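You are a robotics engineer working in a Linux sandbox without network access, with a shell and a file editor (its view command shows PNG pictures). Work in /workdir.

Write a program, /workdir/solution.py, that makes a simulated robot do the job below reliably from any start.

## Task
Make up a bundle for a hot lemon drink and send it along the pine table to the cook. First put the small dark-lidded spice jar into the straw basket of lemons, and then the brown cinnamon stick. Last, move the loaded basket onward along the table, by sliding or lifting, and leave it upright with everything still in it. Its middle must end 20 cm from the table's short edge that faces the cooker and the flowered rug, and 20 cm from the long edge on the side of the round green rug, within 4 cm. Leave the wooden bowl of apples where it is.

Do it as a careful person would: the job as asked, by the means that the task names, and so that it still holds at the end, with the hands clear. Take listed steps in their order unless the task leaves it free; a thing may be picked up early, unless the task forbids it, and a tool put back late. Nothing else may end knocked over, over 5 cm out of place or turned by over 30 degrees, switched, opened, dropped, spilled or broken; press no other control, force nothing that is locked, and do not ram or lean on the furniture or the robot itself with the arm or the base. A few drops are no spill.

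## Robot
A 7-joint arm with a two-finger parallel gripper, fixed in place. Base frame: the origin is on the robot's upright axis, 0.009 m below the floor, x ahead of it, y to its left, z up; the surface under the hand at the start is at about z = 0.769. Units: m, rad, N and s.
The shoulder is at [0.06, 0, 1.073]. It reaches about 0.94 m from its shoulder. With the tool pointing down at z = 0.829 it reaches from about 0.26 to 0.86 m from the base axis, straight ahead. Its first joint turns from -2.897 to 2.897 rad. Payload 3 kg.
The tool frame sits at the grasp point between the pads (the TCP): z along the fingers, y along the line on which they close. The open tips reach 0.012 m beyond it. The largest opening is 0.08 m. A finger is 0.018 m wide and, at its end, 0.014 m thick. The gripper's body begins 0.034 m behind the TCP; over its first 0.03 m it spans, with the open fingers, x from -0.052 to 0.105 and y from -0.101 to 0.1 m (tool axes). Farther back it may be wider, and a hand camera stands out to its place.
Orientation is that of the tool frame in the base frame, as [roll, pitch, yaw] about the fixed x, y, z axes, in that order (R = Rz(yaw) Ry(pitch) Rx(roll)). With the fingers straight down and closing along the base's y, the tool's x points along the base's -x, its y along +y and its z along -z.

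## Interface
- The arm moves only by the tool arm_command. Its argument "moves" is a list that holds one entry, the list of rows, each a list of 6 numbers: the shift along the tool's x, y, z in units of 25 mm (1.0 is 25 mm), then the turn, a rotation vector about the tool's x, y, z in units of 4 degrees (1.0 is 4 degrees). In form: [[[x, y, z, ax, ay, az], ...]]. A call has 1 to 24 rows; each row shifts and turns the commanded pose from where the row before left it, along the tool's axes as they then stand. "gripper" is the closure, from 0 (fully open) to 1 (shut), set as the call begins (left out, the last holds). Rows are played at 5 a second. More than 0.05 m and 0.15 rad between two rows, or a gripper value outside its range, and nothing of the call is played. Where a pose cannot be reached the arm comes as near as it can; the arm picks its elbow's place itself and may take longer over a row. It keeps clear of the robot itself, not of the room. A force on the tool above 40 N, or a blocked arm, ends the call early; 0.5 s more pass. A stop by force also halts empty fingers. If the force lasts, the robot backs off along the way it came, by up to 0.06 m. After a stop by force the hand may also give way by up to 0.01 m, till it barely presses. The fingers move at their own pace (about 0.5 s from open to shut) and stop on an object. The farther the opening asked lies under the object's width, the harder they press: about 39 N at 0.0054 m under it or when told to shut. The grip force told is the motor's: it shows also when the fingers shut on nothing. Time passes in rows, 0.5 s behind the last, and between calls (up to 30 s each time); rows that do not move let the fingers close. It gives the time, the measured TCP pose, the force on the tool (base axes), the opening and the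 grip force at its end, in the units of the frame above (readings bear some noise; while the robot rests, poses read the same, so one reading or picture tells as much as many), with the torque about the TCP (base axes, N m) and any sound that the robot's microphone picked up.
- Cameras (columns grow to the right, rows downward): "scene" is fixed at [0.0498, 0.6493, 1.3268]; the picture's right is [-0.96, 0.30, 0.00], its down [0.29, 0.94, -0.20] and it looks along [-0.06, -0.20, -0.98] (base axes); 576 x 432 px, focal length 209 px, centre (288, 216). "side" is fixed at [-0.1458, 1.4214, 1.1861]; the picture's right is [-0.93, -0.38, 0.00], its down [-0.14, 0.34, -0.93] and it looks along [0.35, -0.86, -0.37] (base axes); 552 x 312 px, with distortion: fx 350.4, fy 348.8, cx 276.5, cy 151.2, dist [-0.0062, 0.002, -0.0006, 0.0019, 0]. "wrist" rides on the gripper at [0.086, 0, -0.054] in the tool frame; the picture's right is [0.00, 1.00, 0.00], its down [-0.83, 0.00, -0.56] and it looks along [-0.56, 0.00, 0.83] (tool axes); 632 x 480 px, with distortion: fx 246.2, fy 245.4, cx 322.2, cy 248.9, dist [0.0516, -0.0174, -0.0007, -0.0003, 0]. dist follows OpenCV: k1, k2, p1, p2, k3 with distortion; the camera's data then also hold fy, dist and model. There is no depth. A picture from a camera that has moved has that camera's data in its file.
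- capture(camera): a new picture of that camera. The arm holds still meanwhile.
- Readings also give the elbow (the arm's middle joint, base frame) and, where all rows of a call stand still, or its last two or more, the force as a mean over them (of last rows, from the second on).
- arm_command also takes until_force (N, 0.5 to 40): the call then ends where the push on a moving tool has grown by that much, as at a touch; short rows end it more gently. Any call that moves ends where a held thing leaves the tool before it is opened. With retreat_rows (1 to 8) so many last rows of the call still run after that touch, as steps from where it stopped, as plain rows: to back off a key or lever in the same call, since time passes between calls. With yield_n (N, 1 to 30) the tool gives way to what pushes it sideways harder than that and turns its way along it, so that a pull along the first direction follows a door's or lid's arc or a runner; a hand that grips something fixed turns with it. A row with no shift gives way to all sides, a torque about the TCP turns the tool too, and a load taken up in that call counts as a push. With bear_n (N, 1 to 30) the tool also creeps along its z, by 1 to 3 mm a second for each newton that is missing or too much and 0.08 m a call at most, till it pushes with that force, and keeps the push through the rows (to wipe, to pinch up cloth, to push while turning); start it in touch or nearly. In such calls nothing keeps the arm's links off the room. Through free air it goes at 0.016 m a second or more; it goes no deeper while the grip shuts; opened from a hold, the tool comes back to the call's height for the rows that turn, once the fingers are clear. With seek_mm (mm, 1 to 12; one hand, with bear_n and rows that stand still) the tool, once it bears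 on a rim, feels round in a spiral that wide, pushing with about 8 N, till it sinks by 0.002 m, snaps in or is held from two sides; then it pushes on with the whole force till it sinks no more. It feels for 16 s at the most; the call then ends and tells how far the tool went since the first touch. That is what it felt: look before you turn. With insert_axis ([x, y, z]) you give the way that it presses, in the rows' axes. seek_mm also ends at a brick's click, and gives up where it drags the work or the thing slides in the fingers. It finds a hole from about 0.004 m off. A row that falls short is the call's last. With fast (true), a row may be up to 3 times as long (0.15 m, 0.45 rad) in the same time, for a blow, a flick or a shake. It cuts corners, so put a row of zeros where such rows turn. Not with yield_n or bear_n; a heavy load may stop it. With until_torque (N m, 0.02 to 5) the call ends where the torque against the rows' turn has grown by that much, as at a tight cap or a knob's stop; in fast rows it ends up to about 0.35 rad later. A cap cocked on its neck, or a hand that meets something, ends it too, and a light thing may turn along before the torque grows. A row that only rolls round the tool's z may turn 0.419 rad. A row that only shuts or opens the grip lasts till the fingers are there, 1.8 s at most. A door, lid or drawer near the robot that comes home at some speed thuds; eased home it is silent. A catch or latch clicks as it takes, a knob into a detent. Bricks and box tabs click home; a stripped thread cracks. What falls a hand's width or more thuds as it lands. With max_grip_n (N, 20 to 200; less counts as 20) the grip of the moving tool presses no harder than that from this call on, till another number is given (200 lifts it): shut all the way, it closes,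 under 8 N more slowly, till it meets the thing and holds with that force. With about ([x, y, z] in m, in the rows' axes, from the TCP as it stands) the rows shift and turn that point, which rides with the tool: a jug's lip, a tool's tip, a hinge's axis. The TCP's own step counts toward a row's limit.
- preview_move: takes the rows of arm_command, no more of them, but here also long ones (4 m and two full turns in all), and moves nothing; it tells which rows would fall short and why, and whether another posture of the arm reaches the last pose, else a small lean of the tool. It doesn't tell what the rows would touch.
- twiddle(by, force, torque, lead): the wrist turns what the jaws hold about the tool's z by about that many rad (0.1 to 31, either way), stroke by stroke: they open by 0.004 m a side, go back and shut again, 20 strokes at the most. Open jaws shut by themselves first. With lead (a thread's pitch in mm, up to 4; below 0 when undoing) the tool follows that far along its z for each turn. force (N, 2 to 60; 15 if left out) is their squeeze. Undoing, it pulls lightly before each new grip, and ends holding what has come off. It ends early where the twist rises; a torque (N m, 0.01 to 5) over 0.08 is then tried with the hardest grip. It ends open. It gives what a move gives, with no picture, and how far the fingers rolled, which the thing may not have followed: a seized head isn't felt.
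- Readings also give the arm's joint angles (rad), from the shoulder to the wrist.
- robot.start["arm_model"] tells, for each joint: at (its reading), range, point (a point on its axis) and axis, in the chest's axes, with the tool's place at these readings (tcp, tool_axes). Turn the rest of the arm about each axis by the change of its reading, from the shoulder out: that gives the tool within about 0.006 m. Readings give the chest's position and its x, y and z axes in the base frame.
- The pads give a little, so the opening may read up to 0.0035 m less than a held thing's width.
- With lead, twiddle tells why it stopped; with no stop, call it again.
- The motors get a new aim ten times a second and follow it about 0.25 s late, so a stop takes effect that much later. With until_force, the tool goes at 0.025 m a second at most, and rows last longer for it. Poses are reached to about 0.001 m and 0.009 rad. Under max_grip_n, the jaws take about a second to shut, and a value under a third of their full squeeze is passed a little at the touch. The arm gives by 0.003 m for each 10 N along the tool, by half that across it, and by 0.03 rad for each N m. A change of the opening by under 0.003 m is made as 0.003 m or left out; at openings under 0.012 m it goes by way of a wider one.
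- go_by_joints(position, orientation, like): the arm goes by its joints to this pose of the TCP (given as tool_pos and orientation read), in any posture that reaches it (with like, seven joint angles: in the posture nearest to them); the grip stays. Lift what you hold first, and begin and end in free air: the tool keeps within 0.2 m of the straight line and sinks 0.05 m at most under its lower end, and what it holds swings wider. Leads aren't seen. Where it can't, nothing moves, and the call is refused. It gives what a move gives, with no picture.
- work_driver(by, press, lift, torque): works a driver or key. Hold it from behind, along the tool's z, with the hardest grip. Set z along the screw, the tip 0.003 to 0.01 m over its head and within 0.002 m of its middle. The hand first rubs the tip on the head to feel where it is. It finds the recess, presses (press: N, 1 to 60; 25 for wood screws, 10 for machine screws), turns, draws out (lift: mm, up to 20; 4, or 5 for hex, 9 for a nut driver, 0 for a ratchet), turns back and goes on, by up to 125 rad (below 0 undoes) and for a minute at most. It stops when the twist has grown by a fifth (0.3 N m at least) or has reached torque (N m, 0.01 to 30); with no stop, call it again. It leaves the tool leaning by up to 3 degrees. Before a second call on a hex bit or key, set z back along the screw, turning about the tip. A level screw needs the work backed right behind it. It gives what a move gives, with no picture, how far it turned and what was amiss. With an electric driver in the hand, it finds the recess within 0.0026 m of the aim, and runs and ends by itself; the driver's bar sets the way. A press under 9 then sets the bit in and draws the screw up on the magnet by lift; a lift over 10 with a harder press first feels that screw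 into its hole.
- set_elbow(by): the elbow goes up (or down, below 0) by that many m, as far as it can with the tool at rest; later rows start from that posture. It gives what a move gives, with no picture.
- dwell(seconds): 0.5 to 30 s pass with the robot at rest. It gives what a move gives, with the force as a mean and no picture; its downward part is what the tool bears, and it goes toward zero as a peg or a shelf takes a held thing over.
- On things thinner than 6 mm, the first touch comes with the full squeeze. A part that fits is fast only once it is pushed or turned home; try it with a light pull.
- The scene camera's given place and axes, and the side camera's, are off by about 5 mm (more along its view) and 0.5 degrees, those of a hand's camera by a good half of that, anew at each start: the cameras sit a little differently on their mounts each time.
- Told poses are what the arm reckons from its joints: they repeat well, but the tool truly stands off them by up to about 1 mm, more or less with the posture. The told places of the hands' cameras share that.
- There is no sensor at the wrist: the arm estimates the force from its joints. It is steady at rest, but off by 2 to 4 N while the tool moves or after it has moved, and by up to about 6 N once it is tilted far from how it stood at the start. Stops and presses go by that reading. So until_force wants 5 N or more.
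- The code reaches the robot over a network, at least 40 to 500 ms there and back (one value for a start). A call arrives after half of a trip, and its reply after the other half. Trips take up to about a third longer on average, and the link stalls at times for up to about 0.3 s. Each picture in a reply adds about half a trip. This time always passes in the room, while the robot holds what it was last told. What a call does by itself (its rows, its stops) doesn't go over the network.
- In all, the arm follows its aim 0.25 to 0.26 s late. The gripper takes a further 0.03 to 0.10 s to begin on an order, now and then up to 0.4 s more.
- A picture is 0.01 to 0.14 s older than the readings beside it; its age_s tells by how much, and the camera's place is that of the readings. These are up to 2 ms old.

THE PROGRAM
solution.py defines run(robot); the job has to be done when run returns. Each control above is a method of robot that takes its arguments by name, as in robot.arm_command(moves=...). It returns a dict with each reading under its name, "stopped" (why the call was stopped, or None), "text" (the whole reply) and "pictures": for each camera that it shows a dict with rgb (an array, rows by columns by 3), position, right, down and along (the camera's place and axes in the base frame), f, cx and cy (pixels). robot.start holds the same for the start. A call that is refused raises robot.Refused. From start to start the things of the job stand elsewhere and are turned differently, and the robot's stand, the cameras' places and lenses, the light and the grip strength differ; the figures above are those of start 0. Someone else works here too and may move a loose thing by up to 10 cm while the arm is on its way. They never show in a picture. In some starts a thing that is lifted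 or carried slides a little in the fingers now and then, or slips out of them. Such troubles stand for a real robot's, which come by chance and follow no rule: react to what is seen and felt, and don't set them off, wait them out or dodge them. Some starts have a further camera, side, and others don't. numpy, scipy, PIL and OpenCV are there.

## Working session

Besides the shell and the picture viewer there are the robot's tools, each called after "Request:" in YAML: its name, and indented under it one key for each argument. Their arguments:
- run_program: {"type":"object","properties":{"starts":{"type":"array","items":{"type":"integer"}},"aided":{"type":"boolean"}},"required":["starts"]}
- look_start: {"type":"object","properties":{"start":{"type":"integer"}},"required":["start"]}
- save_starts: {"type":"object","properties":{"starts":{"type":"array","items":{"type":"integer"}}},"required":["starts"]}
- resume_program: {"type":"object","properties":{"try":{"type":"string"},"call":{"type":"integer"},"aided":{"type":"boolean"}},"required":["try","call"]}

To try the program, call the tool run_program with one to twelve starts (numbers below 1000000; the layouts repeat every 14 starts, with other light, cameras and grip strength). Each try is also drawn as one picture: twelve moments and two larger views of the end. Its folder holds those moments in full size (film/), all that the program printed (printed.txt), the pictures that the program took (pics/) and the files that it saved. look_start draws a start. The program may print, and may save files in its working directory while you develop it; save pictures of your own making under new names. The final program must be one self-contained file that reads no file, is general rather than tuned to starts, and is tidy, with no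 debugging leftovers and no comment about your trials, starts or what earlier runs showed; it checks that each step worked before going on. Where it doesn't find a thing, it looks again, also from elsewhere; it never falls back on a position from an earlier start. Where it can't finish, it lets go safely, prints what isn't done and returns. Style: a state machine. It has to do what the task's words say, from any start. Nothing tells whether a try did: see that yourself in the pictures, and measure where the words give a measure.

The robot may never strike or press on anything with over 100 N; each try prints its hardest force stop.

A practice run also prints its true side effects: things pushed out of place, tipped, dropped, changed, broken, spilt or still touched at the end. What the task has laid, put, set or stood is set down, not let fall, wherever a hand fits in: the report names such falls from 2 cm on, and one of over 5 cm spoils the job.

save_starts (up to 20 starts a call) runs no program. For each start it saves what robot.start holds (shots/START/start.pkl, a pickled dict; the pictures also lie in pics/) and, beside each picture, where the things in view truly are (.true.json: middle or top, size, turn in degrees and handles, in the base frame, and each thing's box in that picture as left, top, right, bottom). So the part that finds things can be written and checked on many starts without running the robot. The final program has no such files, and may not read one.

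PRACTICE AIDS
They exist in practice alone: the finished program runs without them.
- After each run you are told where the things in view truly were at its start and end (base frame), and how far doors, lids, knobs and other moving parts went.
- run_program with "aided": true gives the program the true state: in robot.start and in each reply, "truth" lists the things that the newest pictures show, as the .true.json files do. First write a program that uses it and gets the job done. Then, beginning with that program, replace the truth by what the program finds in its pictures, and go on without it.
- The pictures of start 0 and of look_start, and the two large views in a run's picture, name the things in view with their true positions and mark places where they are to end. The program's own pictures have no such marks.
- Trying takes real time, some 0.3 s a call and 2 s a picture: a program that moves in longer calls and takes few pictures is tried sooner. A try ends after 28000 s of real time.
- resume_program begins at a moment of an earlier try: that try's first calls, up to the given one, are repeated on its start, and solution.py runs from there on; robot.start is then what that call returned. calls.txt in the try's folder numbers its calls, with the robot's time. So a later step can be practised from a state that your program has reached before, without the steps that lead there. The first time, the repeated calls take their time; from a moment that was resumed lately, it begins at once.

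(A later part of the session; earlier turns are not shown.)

```bash
cd /workdir && cat src/20_view.py src/30_table.py
```

```text
# ------------------------------------------------------------------ pictures


@dataclass
class Mount:
    """Corrections for the wrist camera: of its place, in the tool's axes, and of its colours."""

    offset: np.ndarray = field(default_factory=lambda: np.zeros(3))
    gain: np.ndarray = field(default_factory=lambda: np.ones(3))


class View:
    """A wrist picture with its camera model. `clear` is false where the hand is in the way."""

    def __init__(self, picture, pose, opening, mount, load=()):
        self.pose = pose
        self.position = np.array(picture["position"], float) + pose.matrix @ mount.offset
        self.axes = np.array([picture["right"], picture["down"], picture["along"]], float)
        self.focal = np.array([picture["f"], picture.get("fy", picture["f"])], float)
        self.middle = np.array([picture["cx"], picture["cy"]], float)
        self.dist = np.array(picture.get("dist", np.zeros(5)), float)
        self.rgb = blur(picture["rgb"] * mount.gain, 0.7)
        self.clear = np.ones(self.rgb.shape[:2], bool)
        for part in (finger(-1, opening, 0.003), finger(1, opening, 0.003), PALM, *load):
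            self.clear &= ~self.outline(pose.place(part))

    def project(self, points):
        local = (points - self.position) @ self.axes.T
        flat = local[..., :2] / np.maximum(local[..., 2:], 0.01)
        r2 = np.minimum((flat**2).sum(axis=-1, keepdims=True), 3.0)
        return flat * (1 + self.dist[0] * r2 + self.dist[1] * r2**2) * self.focal + self.middle

    def rays(self, pixels):
        """Directions through the pixels, scaled to a depth of one."""
        seen = ((np.asarray(pixels, float) - self.middle) / self.focal).reshape(-1, 1, 2)
        return at(cv2.undistortPoints(seen, np.eye(3), self.dist)[:, 0], 1.0) @ self.axes

    def spot(self, pixel, z):
        """The point at height z that a pixel shows."""
        ray = self.rays(pixel)[0]
        return self.position + ray * (z - self.position[2]) / min(ray[2], -1e-3)

    def shows(self, point):
        column, row = np.round(self.project(point)).astype(int)
        rows, columns = self.clear.shape
        return 0 <= row < rows and 0 <= column < columns and self.clear[row, column]

    def outline(self, points):
        """The pixels that a convex body with these corners covers."""
        hull = cv2.convexHull(np.round(self.project(points) * 8).astype(np.int32))
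        return cv2.fillConvexPoly(np.zeros(self.clear.shape, np.uint8), hull, 1, shift=3) > 0

    def flatten(self, grid, z, hiding=()):
        """The picture as it falls on the grid at height z, and where nothing hides that plane."""
        clear = self.clear.copy()
        for body in hiding:
            clear &= ~self.outline(np.maximum(body.corners(0.004), [-np.inf, -np.inf, z]))
        pixels = self.project(at(grid.xy, z)).astype(np.float32)
        rgb = cv2.remap(self.rgb, pixels, None, cv2.INTER_LINEAR, borderMode=cv2.BORDER_REPLICATE)
        return rgb, cv2.remap(clear.astype(np.uint8), pixels, None, cv2.INTER_NEAREST) > 0


def redness(rgb):
    return np.log((rgb[..., 0] + 2) / (rgb[..., 1] + 2))


def blueness(rgb):
    return (rgb[..., 2] + 2) / (rgb[..., 1] + 2)


def lightness(rgb):
    return np.log(rgb[..., 1] + 5)


def is_wood(rgb):
    return (redness(rgb) > -0.08) & (redness(rgb) < 0.6) & (blueness(rgb) < 0.88)


def is_teak(rgb):
    return redness(rgb) > 0.56


def is_lemon(rgb):
    return (redness(rgb) < 0.33) & (blueness(rgb) < 0.42) & (rgb[..., 1] > 50)


def is_lid(rgb):
    return (redness(rgb) < -0.06) & (blueness(rgb) > 0.55) & (rgb[..., 1] < 130)


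def is_rug_green(rgb):
    return (redness(rgb) < 0.13) & (blueness(rgb) < 0.72)


def tidy(mask, size):
    """The mask without specks and threads thinner than `size` cells."""
    disc = cv2.getStructuringElement(cv2.MORPH_ELLIPSE, (size, size))
    return cv2.morphologyEx(mask.astype(np.uint8), cv2.MORPH_OPEN, disc) > 0


def patches(mask, least=1):
    """The connected parts of a mask that have at least so many cells, largest first."""
    labels, _ = ndimage.label(mask)
    sizes = np.bincount(labels.ravel())[1:]
    return [labels == i + 1 for i in np.argsort(-sizes)[:12] if sizes[i] >= least]


def centroid(mask):
    """The middle of a patch in a picture, as column and row."""
    return np.array(ndimage.center_of_mass(mask))[::-1]


def crossing(sightings):
    """The point nearest to the rays through a pixel of each view, and how far they miss it."""
    rays = [view.rays(pixel)[0] for view, pixel in sightings]
    across = np.array([np.eye(3) - np.outer(ray, ray) / (ray @ ray) for ray in rays])
    aside = np.array([each @ view.position for each, (view, _) in zip(across, sightings)])
    point = np.linalg.lstsq(across.sum(axis=0), aside.sum(axis=0), rcond=None)[0]
    return point, np.median(length(across @ point - aside))


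def vote(views, grid, z, test):
    """Per cell, the share of the views that see it in which it passes the colour test."""
    flats = [view.flatten(grid, z) for view in views]
    passed = np.sum([test(rgb) & valid for rgb, valid in flats], axis=0)
    return passed / np.maximum(np.sum([valid for _, valid in flats], axis=0), 1)


def overlay(views, grid, z):
    """The mean of the views on the grid at height z; nan where none shows it."""
    flats = [view.flatten(grid, z) for view in views]
    count = np.sum([valid for _, valid in flats], axis=0)[..., None]
    total = np.sum([rgb * valid[..., None] for rgb, valid in flats], axis=0)
    return np.where(count > 0, total / np.maximum(count, 1), np.nan)


def find_mount(views):
    """Calibrate the camera on the open pads, which are grey and stay dark in all views."""
    view, pose = views[-1], views[-1].pose
    brightest = np.max([each.rgb.max(axis=-1) for each in views], axis=0)
    usual = np.median([each.rgb for each in views], axis=0)
    centres, greys = [], []
    for side in (-0.5, 0.5):
        expected = view.project(pose.place(PADS_MIDDLE + [0, side * PADS_APART, 0]))
        left, top = np.round(expected).astype(int) - 65
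        window = np.s_[top:top + 131, left:left + 131]
        dark = tidy(brightest[window] < 1.35 * blur(brightest[window], 12).min(), 7)
        for pad in patches(dark, 1400)[:1]:
            greys.append(usual[window][pad])
            if pad.sum() < 3400:
                centres.append(centroid(ndimage.binary_fill_holes(pad)) + [left, top])
    mount = Mount()
    if greys:
        grey = np.concatenate(greys)
        lit = grey.sum(axis=1) > np.median(grey.sum(axis=1))
        mount.gain = PAD_GREY / np.median(grey[lit], axis=0)
    if len(centres) == 2:
        rays = view.rays(centres)
        seen = view.position + rays.mean(axis=0) * PADS_APART / length(rays[1] - rays[0])
        mount.offset = PADS_MIDDLE - (seen - pose.position) @ pose.matrix
    return mount


# ------------------------------------------------------------------ the table


@dataclass
class Table:
    """The top: `near` is its long edge along `across`, `ends` its short edges along `along`."""

    z: float
    angle: float
    near: float
    ends: list

    @property
    def across(self):
        return unit(self.angle)

    @property
    def along(self):
        return left_of(self.across)

    def point(self, inset, station):
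        return (self.near + inset) * self.across + station * self.along

    def grid(self, step):
        return Grid(self.point(0.35, np.mean(self.ends)), np.ptp(self.ends) / 2, step, self.angle)

    def inset(self, xy):
        return xy @ self.across - self.near

    def end_margin(self, xy):
        return np.minimum(xy @ self.along - self.ends[0], self.ends[1] - xy @ self.along)

    def margin(self, xy):
        """How far a point lies inside the part of the top that the arm works on."""
        inset = self.inset(xy)
        return np.minimum(np.minimum(inset, 0.75 - inset), self.end_margin(xy))


def agreement(views, grid, z):
    """Per cell, how alike the views' fine patterns are at height z, and how much they differ."""
    total = squares = count = wood = 0.0
    for view in views:
        rgb, valid = view.flatten(grid, z)
        shade = lightness(rgb)
        detail = (masked_blur(shade, valid, 0.7) - masked_blur(shade, valid, 3)) * valid
        total, squares = total + detail, squares + detail**2
        count, wood = count + valid, wood + (is_wood(rgb) & valid)
    shared = count > 1
    power = masked_blur(squares / np.maximum(count, 1), shared, 3)
    common = masked_blur((total**2 - squares) / np.maximum(count * (count - 1), 1), shared, 3)
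    usable = shared & (wood > 0.7 * count)
    difference = np.sqrt(np.maximum(power - common, 0))
    return common / (power + 1e-6) * usable, np.where(usable, difference, 1.0)


def find_height(views, grid):
    """The height at which the wood grain of all views coincides."""
    z = 0.76
    for step, count in ((0.012, 4), (0.003, 3)):
        heights = z + step * np.arange(-count, count + 1)
        scores = [(np.maximum(agreement(views, grid, h)[0], 0) ** 2).sum() for h in heights]
        z = heights[np.argmax(scores)]
    return z


def fit_edge(views, z, middle, outward, half):
    """The straight edge near `middle`: a point on it and its outward angle, or None."""
    run = np.linspace(-half, half, 60)
    offsets, slopes = np.arange(-0.03, 0.051, 0.002), np.arange(-0.09, 0.091, 0.003)
    depth = offsets[:, None, None] + slopes[None, :, None] * run
    normal = unit(outward)
    points = middle + run[:, None] * left_of(normal) + depth[..., None] * normal
    grid = Grid(middle, half + 0.02, 0.002, outward)
    total = count = 0.0
    for view in views:
        rgb, valid = view.flatten(grid, z)
        valid = ndimage.binary_erosion(valid, iterations=4)
        change = ndimage.gaussian_filter(np.log(rgb + 20), (1.5, 3, 0), order=(1, 0, 0))
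        total, count = total + change * valid[..., None], count + valid
    strength = grid.read(length(total) / np.maximum(count, 1), points)
    score = np.sqrt(strength).mean(axis=-1) ** 2
    i, j = np.unravel_index(score.argmax(), score.shape)
    if score[i, j] < max(0.012, 2.5 * np.median(score[:5])):
        return None
    return middle + offsets[i] * normal, outward - np.arctan(slopes[j])


def find_table(views):
    """The table top with the edges that the views show; an unseen short edge is None."""
    centre = np.mean([view.position[:2] + 0.4 * view.axes[2, :2] for view in views], axis=0)
    z = find_height(views, Grid(centre, 0.5, 0.004))
    grid = Grid(centre, 0.95, 0.004)
    alike, difference = agreement(views, grid, z)
    sure = alike > 0.5
    if sure.sum() * grid.step**2 < 0.03:
        return None
    parts = patches(tidy(difference < 2 * np.percentile(difference[sure], 40), 7), 300)
    parts = [part for part in parts if alike[part].mean() > 0.3]
    if not parts or parts[0].sum() * grid.step**2 < 0.05:
        return None
    top = np.any([part for part in parts if part.sum() > 0.15 * parts[0].sum()], axis=0)

    # The grain runs along the table, so the shade changes fastest across it.
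    doubled = 0j
    for view in views:
        rgb, valid = view.flatten(grid, z)
        dx, dy = np.gradient(lightness(rgb))
        change = (dx + 1j * dy)[top & ndimage.binary_erosion(valid, iterations=2)]
        doubled += (change**2 / (abs(change) + 1e-6)).sum()
    cells = grid.xy[top]
    angle = np.angle(doubled) / 2
    if cells.mean(axis=0) @ unit(angle) < 0:
        angle += np.pi

    table = Table(z, angle, np.percentile(cells @ unit(angle), 1) - 0.015, [None, None])
    first, last = np.percentile(cells[table.inset(cells) < 0.08] @ table.along, [3, 97])
    middle = table.point(0, (first + last) / 2)
    edge = fit_edge(views, z, middle, angle + np.pi, max((last - first) / 2, 0.1))
    if edge is None:
        return None
    table.angle = wrap(edge[1] + np.pi)
    table.near = edge[0] @ table.across
    stations = cells[table.inset(cells) < 0.25] @ table.along
    for i, (side, share) in enumerate(((-1, 0.3), (1, 99.7))):
        station = np.percentile(stations, share) + side * 0.02
        beyond = at(table.point(0.16, station + side * 0.06), z)
        edge = fit_edge(views, z, table.point(0.16, station), table.angle + side * np.pi / 2, 0.11)
        if edge is not None and sum(view.shows(beyond) for view in views) > 1:
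            table.ends[i] = edge[0] @ table.along
    return table


def find_goal(views, table):
    """Where the basket is to end, judged by the two rugs; None if they don't show."""
    grid = Grid(table.point(-0.3, np.mean(table.ends)), 1.7, 0.008)
    inset, station = table.inset(grid.xy), grid.xy @ table.along
    green = pattern = count = 0.0
    for view in views:
        rgb, valid = view.flatten(grid, 0.0)
        crossing = grid.xy + (view.position[:2] - grid.xy) * table.z / view.position[2]
        valid &= np.minimum(table.inset(crossing), table.end_margin(crossing)) < -0.03
        valid &= table.inset(crossing) < 0.25
        shade = lightness(rgb)
        pattern = pattern + abs(shade - masked_blur(shade, valid, 4)) * valid
        green, count = green + (is_rug_green(blur(rgb, 2)) & valid), count + valid
    seen = count > 0
    green = tidy(green > count / 2, 9)
    flowered = tidy((masked_blur(pattern / np.maximum(count, 1), seen, 5) > 0.11) & seen, 15)
    beyond = flowered & ~green & (inset > -0.2)
    areas = [(beyond & (side * (station - end) > 0.1)).sum() * grid.step**2
             for side, end in zip((-1, 1), table.ends)]
    DEBUG.append((areas,(green & (inset < 0)).sum() * grid.step**2))
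    if (green & (inset < 0)).sum() * grid.step**2 < 0.03 or max(areas) < 0.03 + 2 * min(areas):
        return None
    if areas[1] > areas[0]:
        return table.point(GOAL_INSET, table.ends[1] - GOAL_INSET)
    return table.point(GOAL_INSET, table.ends[0] + GOAL_INSET)
```

```bash
cd /workdir && cat src/40_jar.py src/45_basket.py src/50_stick.py; cat dev/lib.py dev/data.py dev/ts.py dev/show.py; ls runs data
```

```text
# ------------------------------------------------------------------ the jar


def lid_patch(view, table):
    """The dark green patch of a lid's size that the view shows over the table, or None."""
    for patch in patches(tidy(is_lid(blur(view.rgb, 0.8)) & view.clear, 3), 30):
        spot = view.spot(centroid(patch), table.z + 0.06)
        area = patch.sum() * ((spot - view.position) @ view.axes[2] / view.focal[0]) ** 2
        if table.margin(spot[:2]) > -0.04 and 1e-4 < area < 0.01:
            return ndimage.binary_fill_holes(ndimage.binary_dilation(patch))
    return None


def lid_outline(view, jar):
    lid = Rod(jar.from_end(LID_DEPTH / 2), jar.axis, LID_DEPTH, LID_RADIUS)
    return view.outline(lid.corners(-0.001)) & view.clear


def jar_match(sightings, jar):
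    """From 0 to 1, how well the pictures show this lid and a dark or labelled body behind it."""
    scores = []
    for view, patch in sightings:
        lid = lid_outline(view, jar)
        body = view.rgb[view.outline(jar.corners(-0.008)) & view.clear | patch]
        filled = (body[:, 1] < 1.7 * np.median(view.rgb[patch, 1])) | (blueness(body) > 0.82)
        scores.append((patch & lid).sum() / (patch | lid).sum() * (1 + filled.mean()) / 2)
    return np.mean(scores)


def find_jar(views, table):
    """The jar, however it stands or lies, or None unless two views agree on its whole lid."""
    sightings = [(view, lid_patch(view, table)) for view in views]
    sightings = [(view, patch) for view, patch in sightings
                 if patch is not None and ndimage.binary_erosion(view.clear)[patch].all()]
    if len(sightings) < 2:
        return None
    lid, miss = crossing([(view, centroid(patch)) for view, patch in sightings])
    height = lid[2] - table.z
    if miss > 0.025 * length(lid - views[0].position) or not 0.008 < height < 0.14:
        return None

    def jar_along(axis):
        return Rod(lid - (JAR_LENGTH - LID_DEPTH) / 2 * axis, axis, JAR_LENGTH, JAR_RADIUS)

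    if height > 0.8 * JAR_LENGTH and jar_match(sightings, jar_along(UP)) > 0.72:
        return jar_along(UP)
    tilts = [np.pi / 2] if height < JAR_RADIUS + 0.012 else np.arange(0, 2.2, 0.3)
    jars = [jar_along(at(np.sin(tilt) * way, np.cos(tilt))) for tilt in tilts
            for way in CIRCLE[::1 if len(tilts) == 1 else 3]]
    return max(jars, key=lambda jar: jar_match(sightings, jar))


def jar_stays(view, table, jar, tolerance):
    """Whether the view shows the lid where it was found."""
    patch, lid = lid_patch(view, table), lid_outline(view, jar)
    if patch is None or not lid.any():
        return False
    depth = (jar.from_end(0) - view.position) @ view.axes[2]
    DEBUG.append(length(centroid(patch) - centroid(lid)) * depth / view.focal[0])
    return length(centroid(patch) - centroid(lid)) * depth / view.focal[0] < tolerance


# ------------------------------------------------------------------ the basket and the bowl


@dataclass
class Basket(Dish):
    """`free` tells for each cell of `grid` how far the nearest lemon is."""

    grid: Grid = None
    free: np.ndarray = None

    def from_lemons(self, xy):
        return self.grid.read(self.free, xy)

    def room(self, xy):
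        """The radius of the free disc around a point of the basket's floor."""
        return np.minimum(self.from_lemons(xy), self.foot - length(xy - self.centre))

    def holds(self, thing):
        return thing is not None and length(thing.centre - self.centre) < self.foot


def densest(views, table, test, height, radius):
    """The middle of the disc over the table that has most of a colour, or None."""
    grid = table.grid(0.004)
    mask = tidy(vote(views, grid, table.z + height, test) > 0.6, 3) & (table.margin(grid.xy) > 0.04)
    disc = length(Grid([0, 0], radius, grid.step).xy) < radius
    density = blur(cv2.filter2D(mask.astype(np.float32), -1, disc / disc.sum()), 3)
    return grid.xy.reshape(-1, 2)[density.argmax()] if density.max() > 0.12 else None


def fit_ring(grid, radius, steps):
    """The circle of about this radius near the grid's middle that shows the given steps best.

    A step is a map, the offsets from the circle where it is high and low, and its usual size.
    Returns a score up to 1, the centre and the radius.
    """
    centre, radii = grid.centre, radius * np.arange(0.88, 1.12, 0.01)
    for half, pitch in ((0.048, 0.004), (0.004, 0.0008)):
        centres = Grid(centre, half, pitch).xy.reshape(-1, 1, 1, 2)
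        score = 0.0
        for values, offsets, size in steps:
            high, low = (grid.read(values, centres + (radii[:, None, None] + offset) * CIRCLE)
                         for offset in offsets)
            score += np.nan_to_num(np.clip(high - low, -size / 4, size), nan=size / 6).mean(axis=-1)
        i, j = np.unravel_index(score.argmax(), score.shape)
        centre = centres[i, 0, 0]
    return score[i, j] / sum(size for _, _, size in steps), centre, radii[j]


def find_bowl(views, table):
    middle = densest(views, table, is_teak, BOWL_RIM, BOWL_RADIUS)
    if middle is None:
        return None
    grid = Grid(middle, 0.22, 0.002)
    red = redness(blur(overlay(views, grid, table.z + BOWL_RIM), 1.2))
    score, centre, radius = fit_ring(grid, BOWL_RADIUS, [(red, (-0.01, -0.002), 0.5)])
    DEBUG.append(score)
    return Dish(centre, table.z, radius, 0.7 * radius, BOWL_RIM, BOWL_TOP) if score > 0.25 else None


def find_basket(views, table, jar=None):
    """The basket and the gaps between its lemons, or None. What no view shows counts as taken."""
    middle = densest(views, table, is_lemon, LEMON_MIDDLE, 0.85 * BASKET_RADIUS)
    if middle is None:
        return None

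    # The rim is paler than the wall within it and less red than the wood around it.
    grid = Grid(middle, 0.21, 0.0015)
    rgb = blur(overlay(views, grid, table.z + RIM_HEIGHT), 1.2)
    pale = lightness(rgb) - 2 * np.maximum(0.5 - blueness(rgb), 0)
    score, centre, radius = fit_ring(grid, BASKET_RADIUS, [
        (pale, (-0.0025, -0.0135), 0.6), (2 * redness(rgb), (0.009, -0.0025), 0.3)])
    DEBUG.append(score)
    if score < 0.3:
        return None

    grid = Grid(centre, radius + 0.01, 0.001)
    taken = length(grid.xy - centre) < radius - RIM_WIDTH
    hiding = [replace(jar, radius=0.8 * jar.radius)] if jar else []
    for view in views:
        rgb, valid = view.flatten(grid, table.z + LEMON_MIDDLE, hiding)
        taken &= ~tidy(~tidy(is_lemon(rgb) | ~valid, 5), 11)
    free = ndimage.distance_transform_edt(~taken) - ndimage.distance_transform_edt(taken)
    return Basket(centre, table.z, radius, 0.82 * radius, RIM_HEIGHT, LEMON_TOP,
                  grid, free * grid.step)


# ------------------------------------------------------------------ the stick


def brownness(rgb):
    return redness(rgb) - 0.5 * lightness(rgb)


def best_ridge(values, valid, grid, half):
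    """The narrow bar that stands out most, `half` to each side: its score, middle and angle."""
    nearest = ndimage.distance_transform_edt(~valid, return_distances=False, return_indices=True)
    filling = (values[tuple(nearest)] + masked_blur(values, valid, 0.02 / grid.step)) / 2
    values = blur(np.where(valid, values, filling), 0.002 / grid.step)
    best = (0.0, grid.centre, 0.0)

    def shifted(image, by):
        return np.roll(image, np.round(grid.axes @ by / grid.step).astype(int), axis=(0, 1))

    for way in CIRCLE[:len(CIRCLE) // 2]:
        aside = 0.014 * left_of(way)
        ridge = (values - np.maximum(shifted(values, aside), shifted(values, -aside))) * valid
        samples = [shifted(ridge, along * way) for along in np.linspace(-half, half, 7)]
        score = 0.7 * np.min(samples, axis=0) + 0.3 * np.mean(samples, axis=0)
        if score.max() > best[0]:
            best = (score.max(), grid.xy.reshape(-1, 2)[score.argmax()], heading(way))
    return best


def fit_stick(view, middle, angle, z):
    """The level stick near a rough middle and angle, from the edges of its sides and ends."""
    grid = Grid(middle, 0.075, 0.0005, angle)
    rgb, valid = view.flatten(grid, z)
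    colour = np.dstack([lightness(rgb), 2 * redness(rgb), 2 * blueness(rgb)])
    sides = length(ndimage.gaussian_filter(colour, (4, 1, 0), order=(0, 1, 0))) * valid
    lines = [(middle + aside * grid.axes[1], unit(angle + turn), radius)
             for aside in np.arange(-0.005, 0.0051, 0.0005) for turn in np.arange(-0.18, 0.19, 0.015)
             for radius in (0.0055, 0.0063, 0.0071)]
    run = np.linspace(-0.028, 0.028, 24)[:, None]
    edges = np.array([[point + run * way + side * radius * left_of(way) for side in (-1, 1)]
                      for point, way, radius in lines])
    middle, way, _ = lines[np.sqrt(grid.read(sides, edges)).sum(axis=(1, 2)).argmax()]

    # Along the axis, the ends are where the colour leaves the stick's own.
    run = np.arange(-0.07, 0.07, grid.step)
    band = middle + run[:, None] * way + np.linspace(-0.003, 0.003, 7)[:, None, None] * left_of(way)
    profile = np.stack([grid.read(colour[..., i], band) for i in range(3)], axis=-1)
    unlike = length(profile - np.median(profile[:, abs(run) < 0.025], axis=1, keepdims=True))
    rise = ndimage.gaussian_filter1d(np.minimum(unlike.mean(axis=0), 1), 2, order=1)
    spans = run - run[:, None]
    fitting = (spans > STICK_LENGTHS[0]) & (spans < STICK_LENGTHS[1])
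    first, last = np.unravel_index(np.where(fitting, rise - rise[:, None], -1).argmax(), spans.shape)
    middle = middle + (run[first] + run[last]) / 2 * way
    slant = abs((middle - view.position[:2]) @ way) / (view.position[2] - z)
    span = spans[first, last] - 1.5 * STICK_RADIUS * slant
    return Rod(at(middle, z), at(way, 0), span, STICK_RADIUS)


def sight_stick(view, table, basket, others):
    """The best sighting in one view, on the table or over the basket: score and Rod, or None."""
    grid, z = table.grid(0.002), table.z + STICK_RADIUS
    rgb, valid = view.flatten(grid, z, [basket, *others])
    valid &= table.margin(grid.xy) > 0.004
    on_table = (*best_ridge(brownness(rgb), valid, grid, 0.026), z)

    grid, z = Grid(basket.centre, basket.radius + 0.05, 0.0015), table.z + LEMON_MIDDLE
    rgb, valid = view.flatten(grid, z, others)
    valid &= length(grid.xy - basket.centre) < basket.radius + 0.02
    over_basket = (*best_ridge(1.3 * redness(rgb), valid, grid, 0.016), z)

    DEBUG.append((on_table[0], over_basket[0]))
    score, middle, angle, z = max(on_table, over_basket, key=lambda ridge: ridge[0])
    return (score, fit_stick(view, middle, angle, z)) if score > 0.22 else None


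def find_stick(views, table, basket, others):
    """The stick, or None. Over the basket, its height comes from two views."""
    seen = [(view, sight_stick(view, table, basket, others)) for view in views]
    seen = [(view, *sighting) for view, sighting in seen if sighting]
    if not seen:
        return None
    _, _, stick = max(seen, key=lambda each: each[1])
    on_table = stick.middle[2] < table.z + 2 * STICK_RADIUS
    same = [(view, rod) for view, _, rod in seen
            if length(rod.middle - stick.middle) < (0.006 if on_table else 0.04)]
    if on_table:
        stick.middle = np.mean([rod.middle for _, rod in same], axis=0)
    elif len(same) > 1:
        point, _ = crossing([(view, view.project(rod.middle)) for view, rod in same])
        stick.middle = at(point, np.clip(point[2] - table.z, STICK_RADIUS, LEMON_TOP) + table.z)
    return stick


def stick_stays(view, table, stick):
    """Whether the view shows a dark brown bar all along where the stick was found."""
    grid = Grid(stick.centre, 0.06, 0.001)
    rgb, valid = view.flatten(grid, stick.middle[2])
    brown = blur(np.where(valid & (table.margin(grid.xy) > 0.004), brownness(rgb), np.nan), 0.7)
    line = stick.centre + np.linspace(-0.42, 0.42, 9)[:, None] * stick.span * stick.axis[:2]
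    left, middle, right = (grid.read(brown, line + aside * left_of(stick.axis))
                           for aside in (0.015, 0, -0.015))
    contrast = middle - np.fmin(left, right)
    DEBUG.append(contrast)
    return (contrast > 0.15).sum() >= 2 and not (contrast < 0.1).any()


import sys,glob; sys.path.insert(0,'/workdir/dev')
from data import *
DEBUG=[]
for _f in sorted(glob.glob('/workdir/src/*.py')): exec(compile(open(_f).read(),_f,'exec'))
np.set_printoptions(precision=1,suppress=True,linewidth=200)
def pose_of(e): return Pose.from_reading(dict(tool_pos=e['p'],orientation=e['o']))
def view_of(e,m=None): return View(e['pic'],pose_of(e),e['opening'],m or Mount())
def calib(r): return find_mount([view_of(e) for e in entries(r,['sweep'])])
def true_table(T):
    t=T['pine table']; a=np.radians(t['yaw']); c=np.array(t['top'][:2])
    return Table(t['top'][2],a,c@unit(a)-.171,[c@left_of(unit(a))-.61,c@left_of(unit(a))+.609])
import json,glob,os,numpy as np,cv2,sys
sys.path.insert(0,'/workdir/dev')
from mont import mont
def pic(f):
    p=json.load(open(f[:-4]+'.json')); p={k:(np.array(v) if isinstance(v,list) else v) for k,v in p.items()}; p['rgb']=cv2.imread(f)[...,::-1].copy(); return p
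def entries(run,labels=None):
    d='/workdir/data/'+run; log=json.load(open(d+'/log.json')); fs=sorted(glob.glob(d+'/*wrist.png'))[1:]
    assert len(fs)==len(log),(run,len(fs),len(log))
    out=[]
    for e,f in zip(log,fs):
        if labels is None or e['label'] in labels:
            e['pic']=pic(f); e['file']=f; e['T']={t['name']:t for t in e['truth']}; out.append(e)
    return out
RUNS=sorted([os.path.basename(d) for d in glob.glob('/workdir/data/*') if os.path.exists(d+'/log.json')],key=lambda r:(r[:3],int(r.split('start')[1])))
from lib import *
import time
res={}; ims=[]
for r in RUNS:
    m=calib(r); s=r[9:].rjust(2)
    for e in entries(r,sys.argv[1].split(',')):
        tt=true_table(e['T']); tt.near-=.004; v=view_of(e,m); T=e['T']; t=T.get('cinnamon quill'); seen=any(x['name']=='cinnamon quill' for x in e['seen'])
        hid=[Dish(tt.point(.397,tt.ends[1]-.511),tt.z,.137,.096,BOWL_RIM,BOWL_TOP)]
        if 'straw basket' in T: b=T['straw basket']; hid+=[Dish(np.array(b['centre'][:2]),tt.z,np.mean(b['size'][:2])/2+.004,.1,RIM_HEIGHT,LEMON_TOP)]
        t0=time.time(); k=find_stick(v,tt,hid,t['centre'] if 'stick' in e['label'] else None); dt=time.time()-t0
        if k is None: s+=' | None%s %.2f'%('!'*seen,DEBUG[-1]); continue
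        a=np.radians(t['yaw']+90); a=v.pose.yaw+wrap(a-v.pose.yaw,np.pi); d=k.middle[:2]-t['centre'][:2]
        d=np.array([d@unit(a)*1e3,d@left_of(unit(a))*1e3,np.degrees(wrap(heading(k.axis)-a,np.pi)),(k.span-max(t['size']))*1e3])
        if np.hypot(*d[:2])>15:
            g=Grid(k.middle,.1,.001,tt.angle); rgb,ok=v.flatten(g,tt.z+.006,hid); ok&=tt.margin(g.xy)>.004; im=np.clip(rgb,0,255).astype(np.uint8); im[ok&~ndimage.binary_erosion(ok)]=[0,255,255]; im[abs(k.distance(at(g.xy,k.middle[2])))<.0005]=[0,0,255]; ims.append((r[9:]+' %.2f'%DEBUG[-1],im))
        s+=' | %s %.2f'%(d.round().astype(int),DEBUG[-1]); res.setdefault(e['label'],[]).append(d)
    print(s,'%.1fs'%dt)
for k,v in res.items(): print(k,np.median(v,0),np.std(v,0))
if ims: cv2.imwrite('tmp/a.png',mont(ims[:40],8,200,200)[...,::-1])
import sys,cv2,numpy as np
sys.path.insert(0,'/workdir/dev')
from mont import mont
out,cols,w,h=sys.argv[1],int(sys.argv[2]),int(sys.argv[3]),int(sys.argv[4])
cv2.imwrite(out,mont([('/'.join(f.split('/')[-3::2]).replace('.png',''),cv2.imread(f)) for f in sys.argv[5:]],cols,w,h))
data:
004_start0
004_start8
005_start1
005_start10
005_start12
005_start13
005_start14
005_start2
005_start3
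005_start4
005_start5
005_start6
005_start7
005_start9
006_start0
006_start2
006_start8

runs:
002_start0
003_start0
004_start0
004_start8
005_start1
005_start10
005_start12
005_start13
005_start14
005_start2
005_start3
005_start4
005_start5
005_start6
005_start7
005_start9
006_start0
006_start2
006_start8
007_start8
008_start0
```

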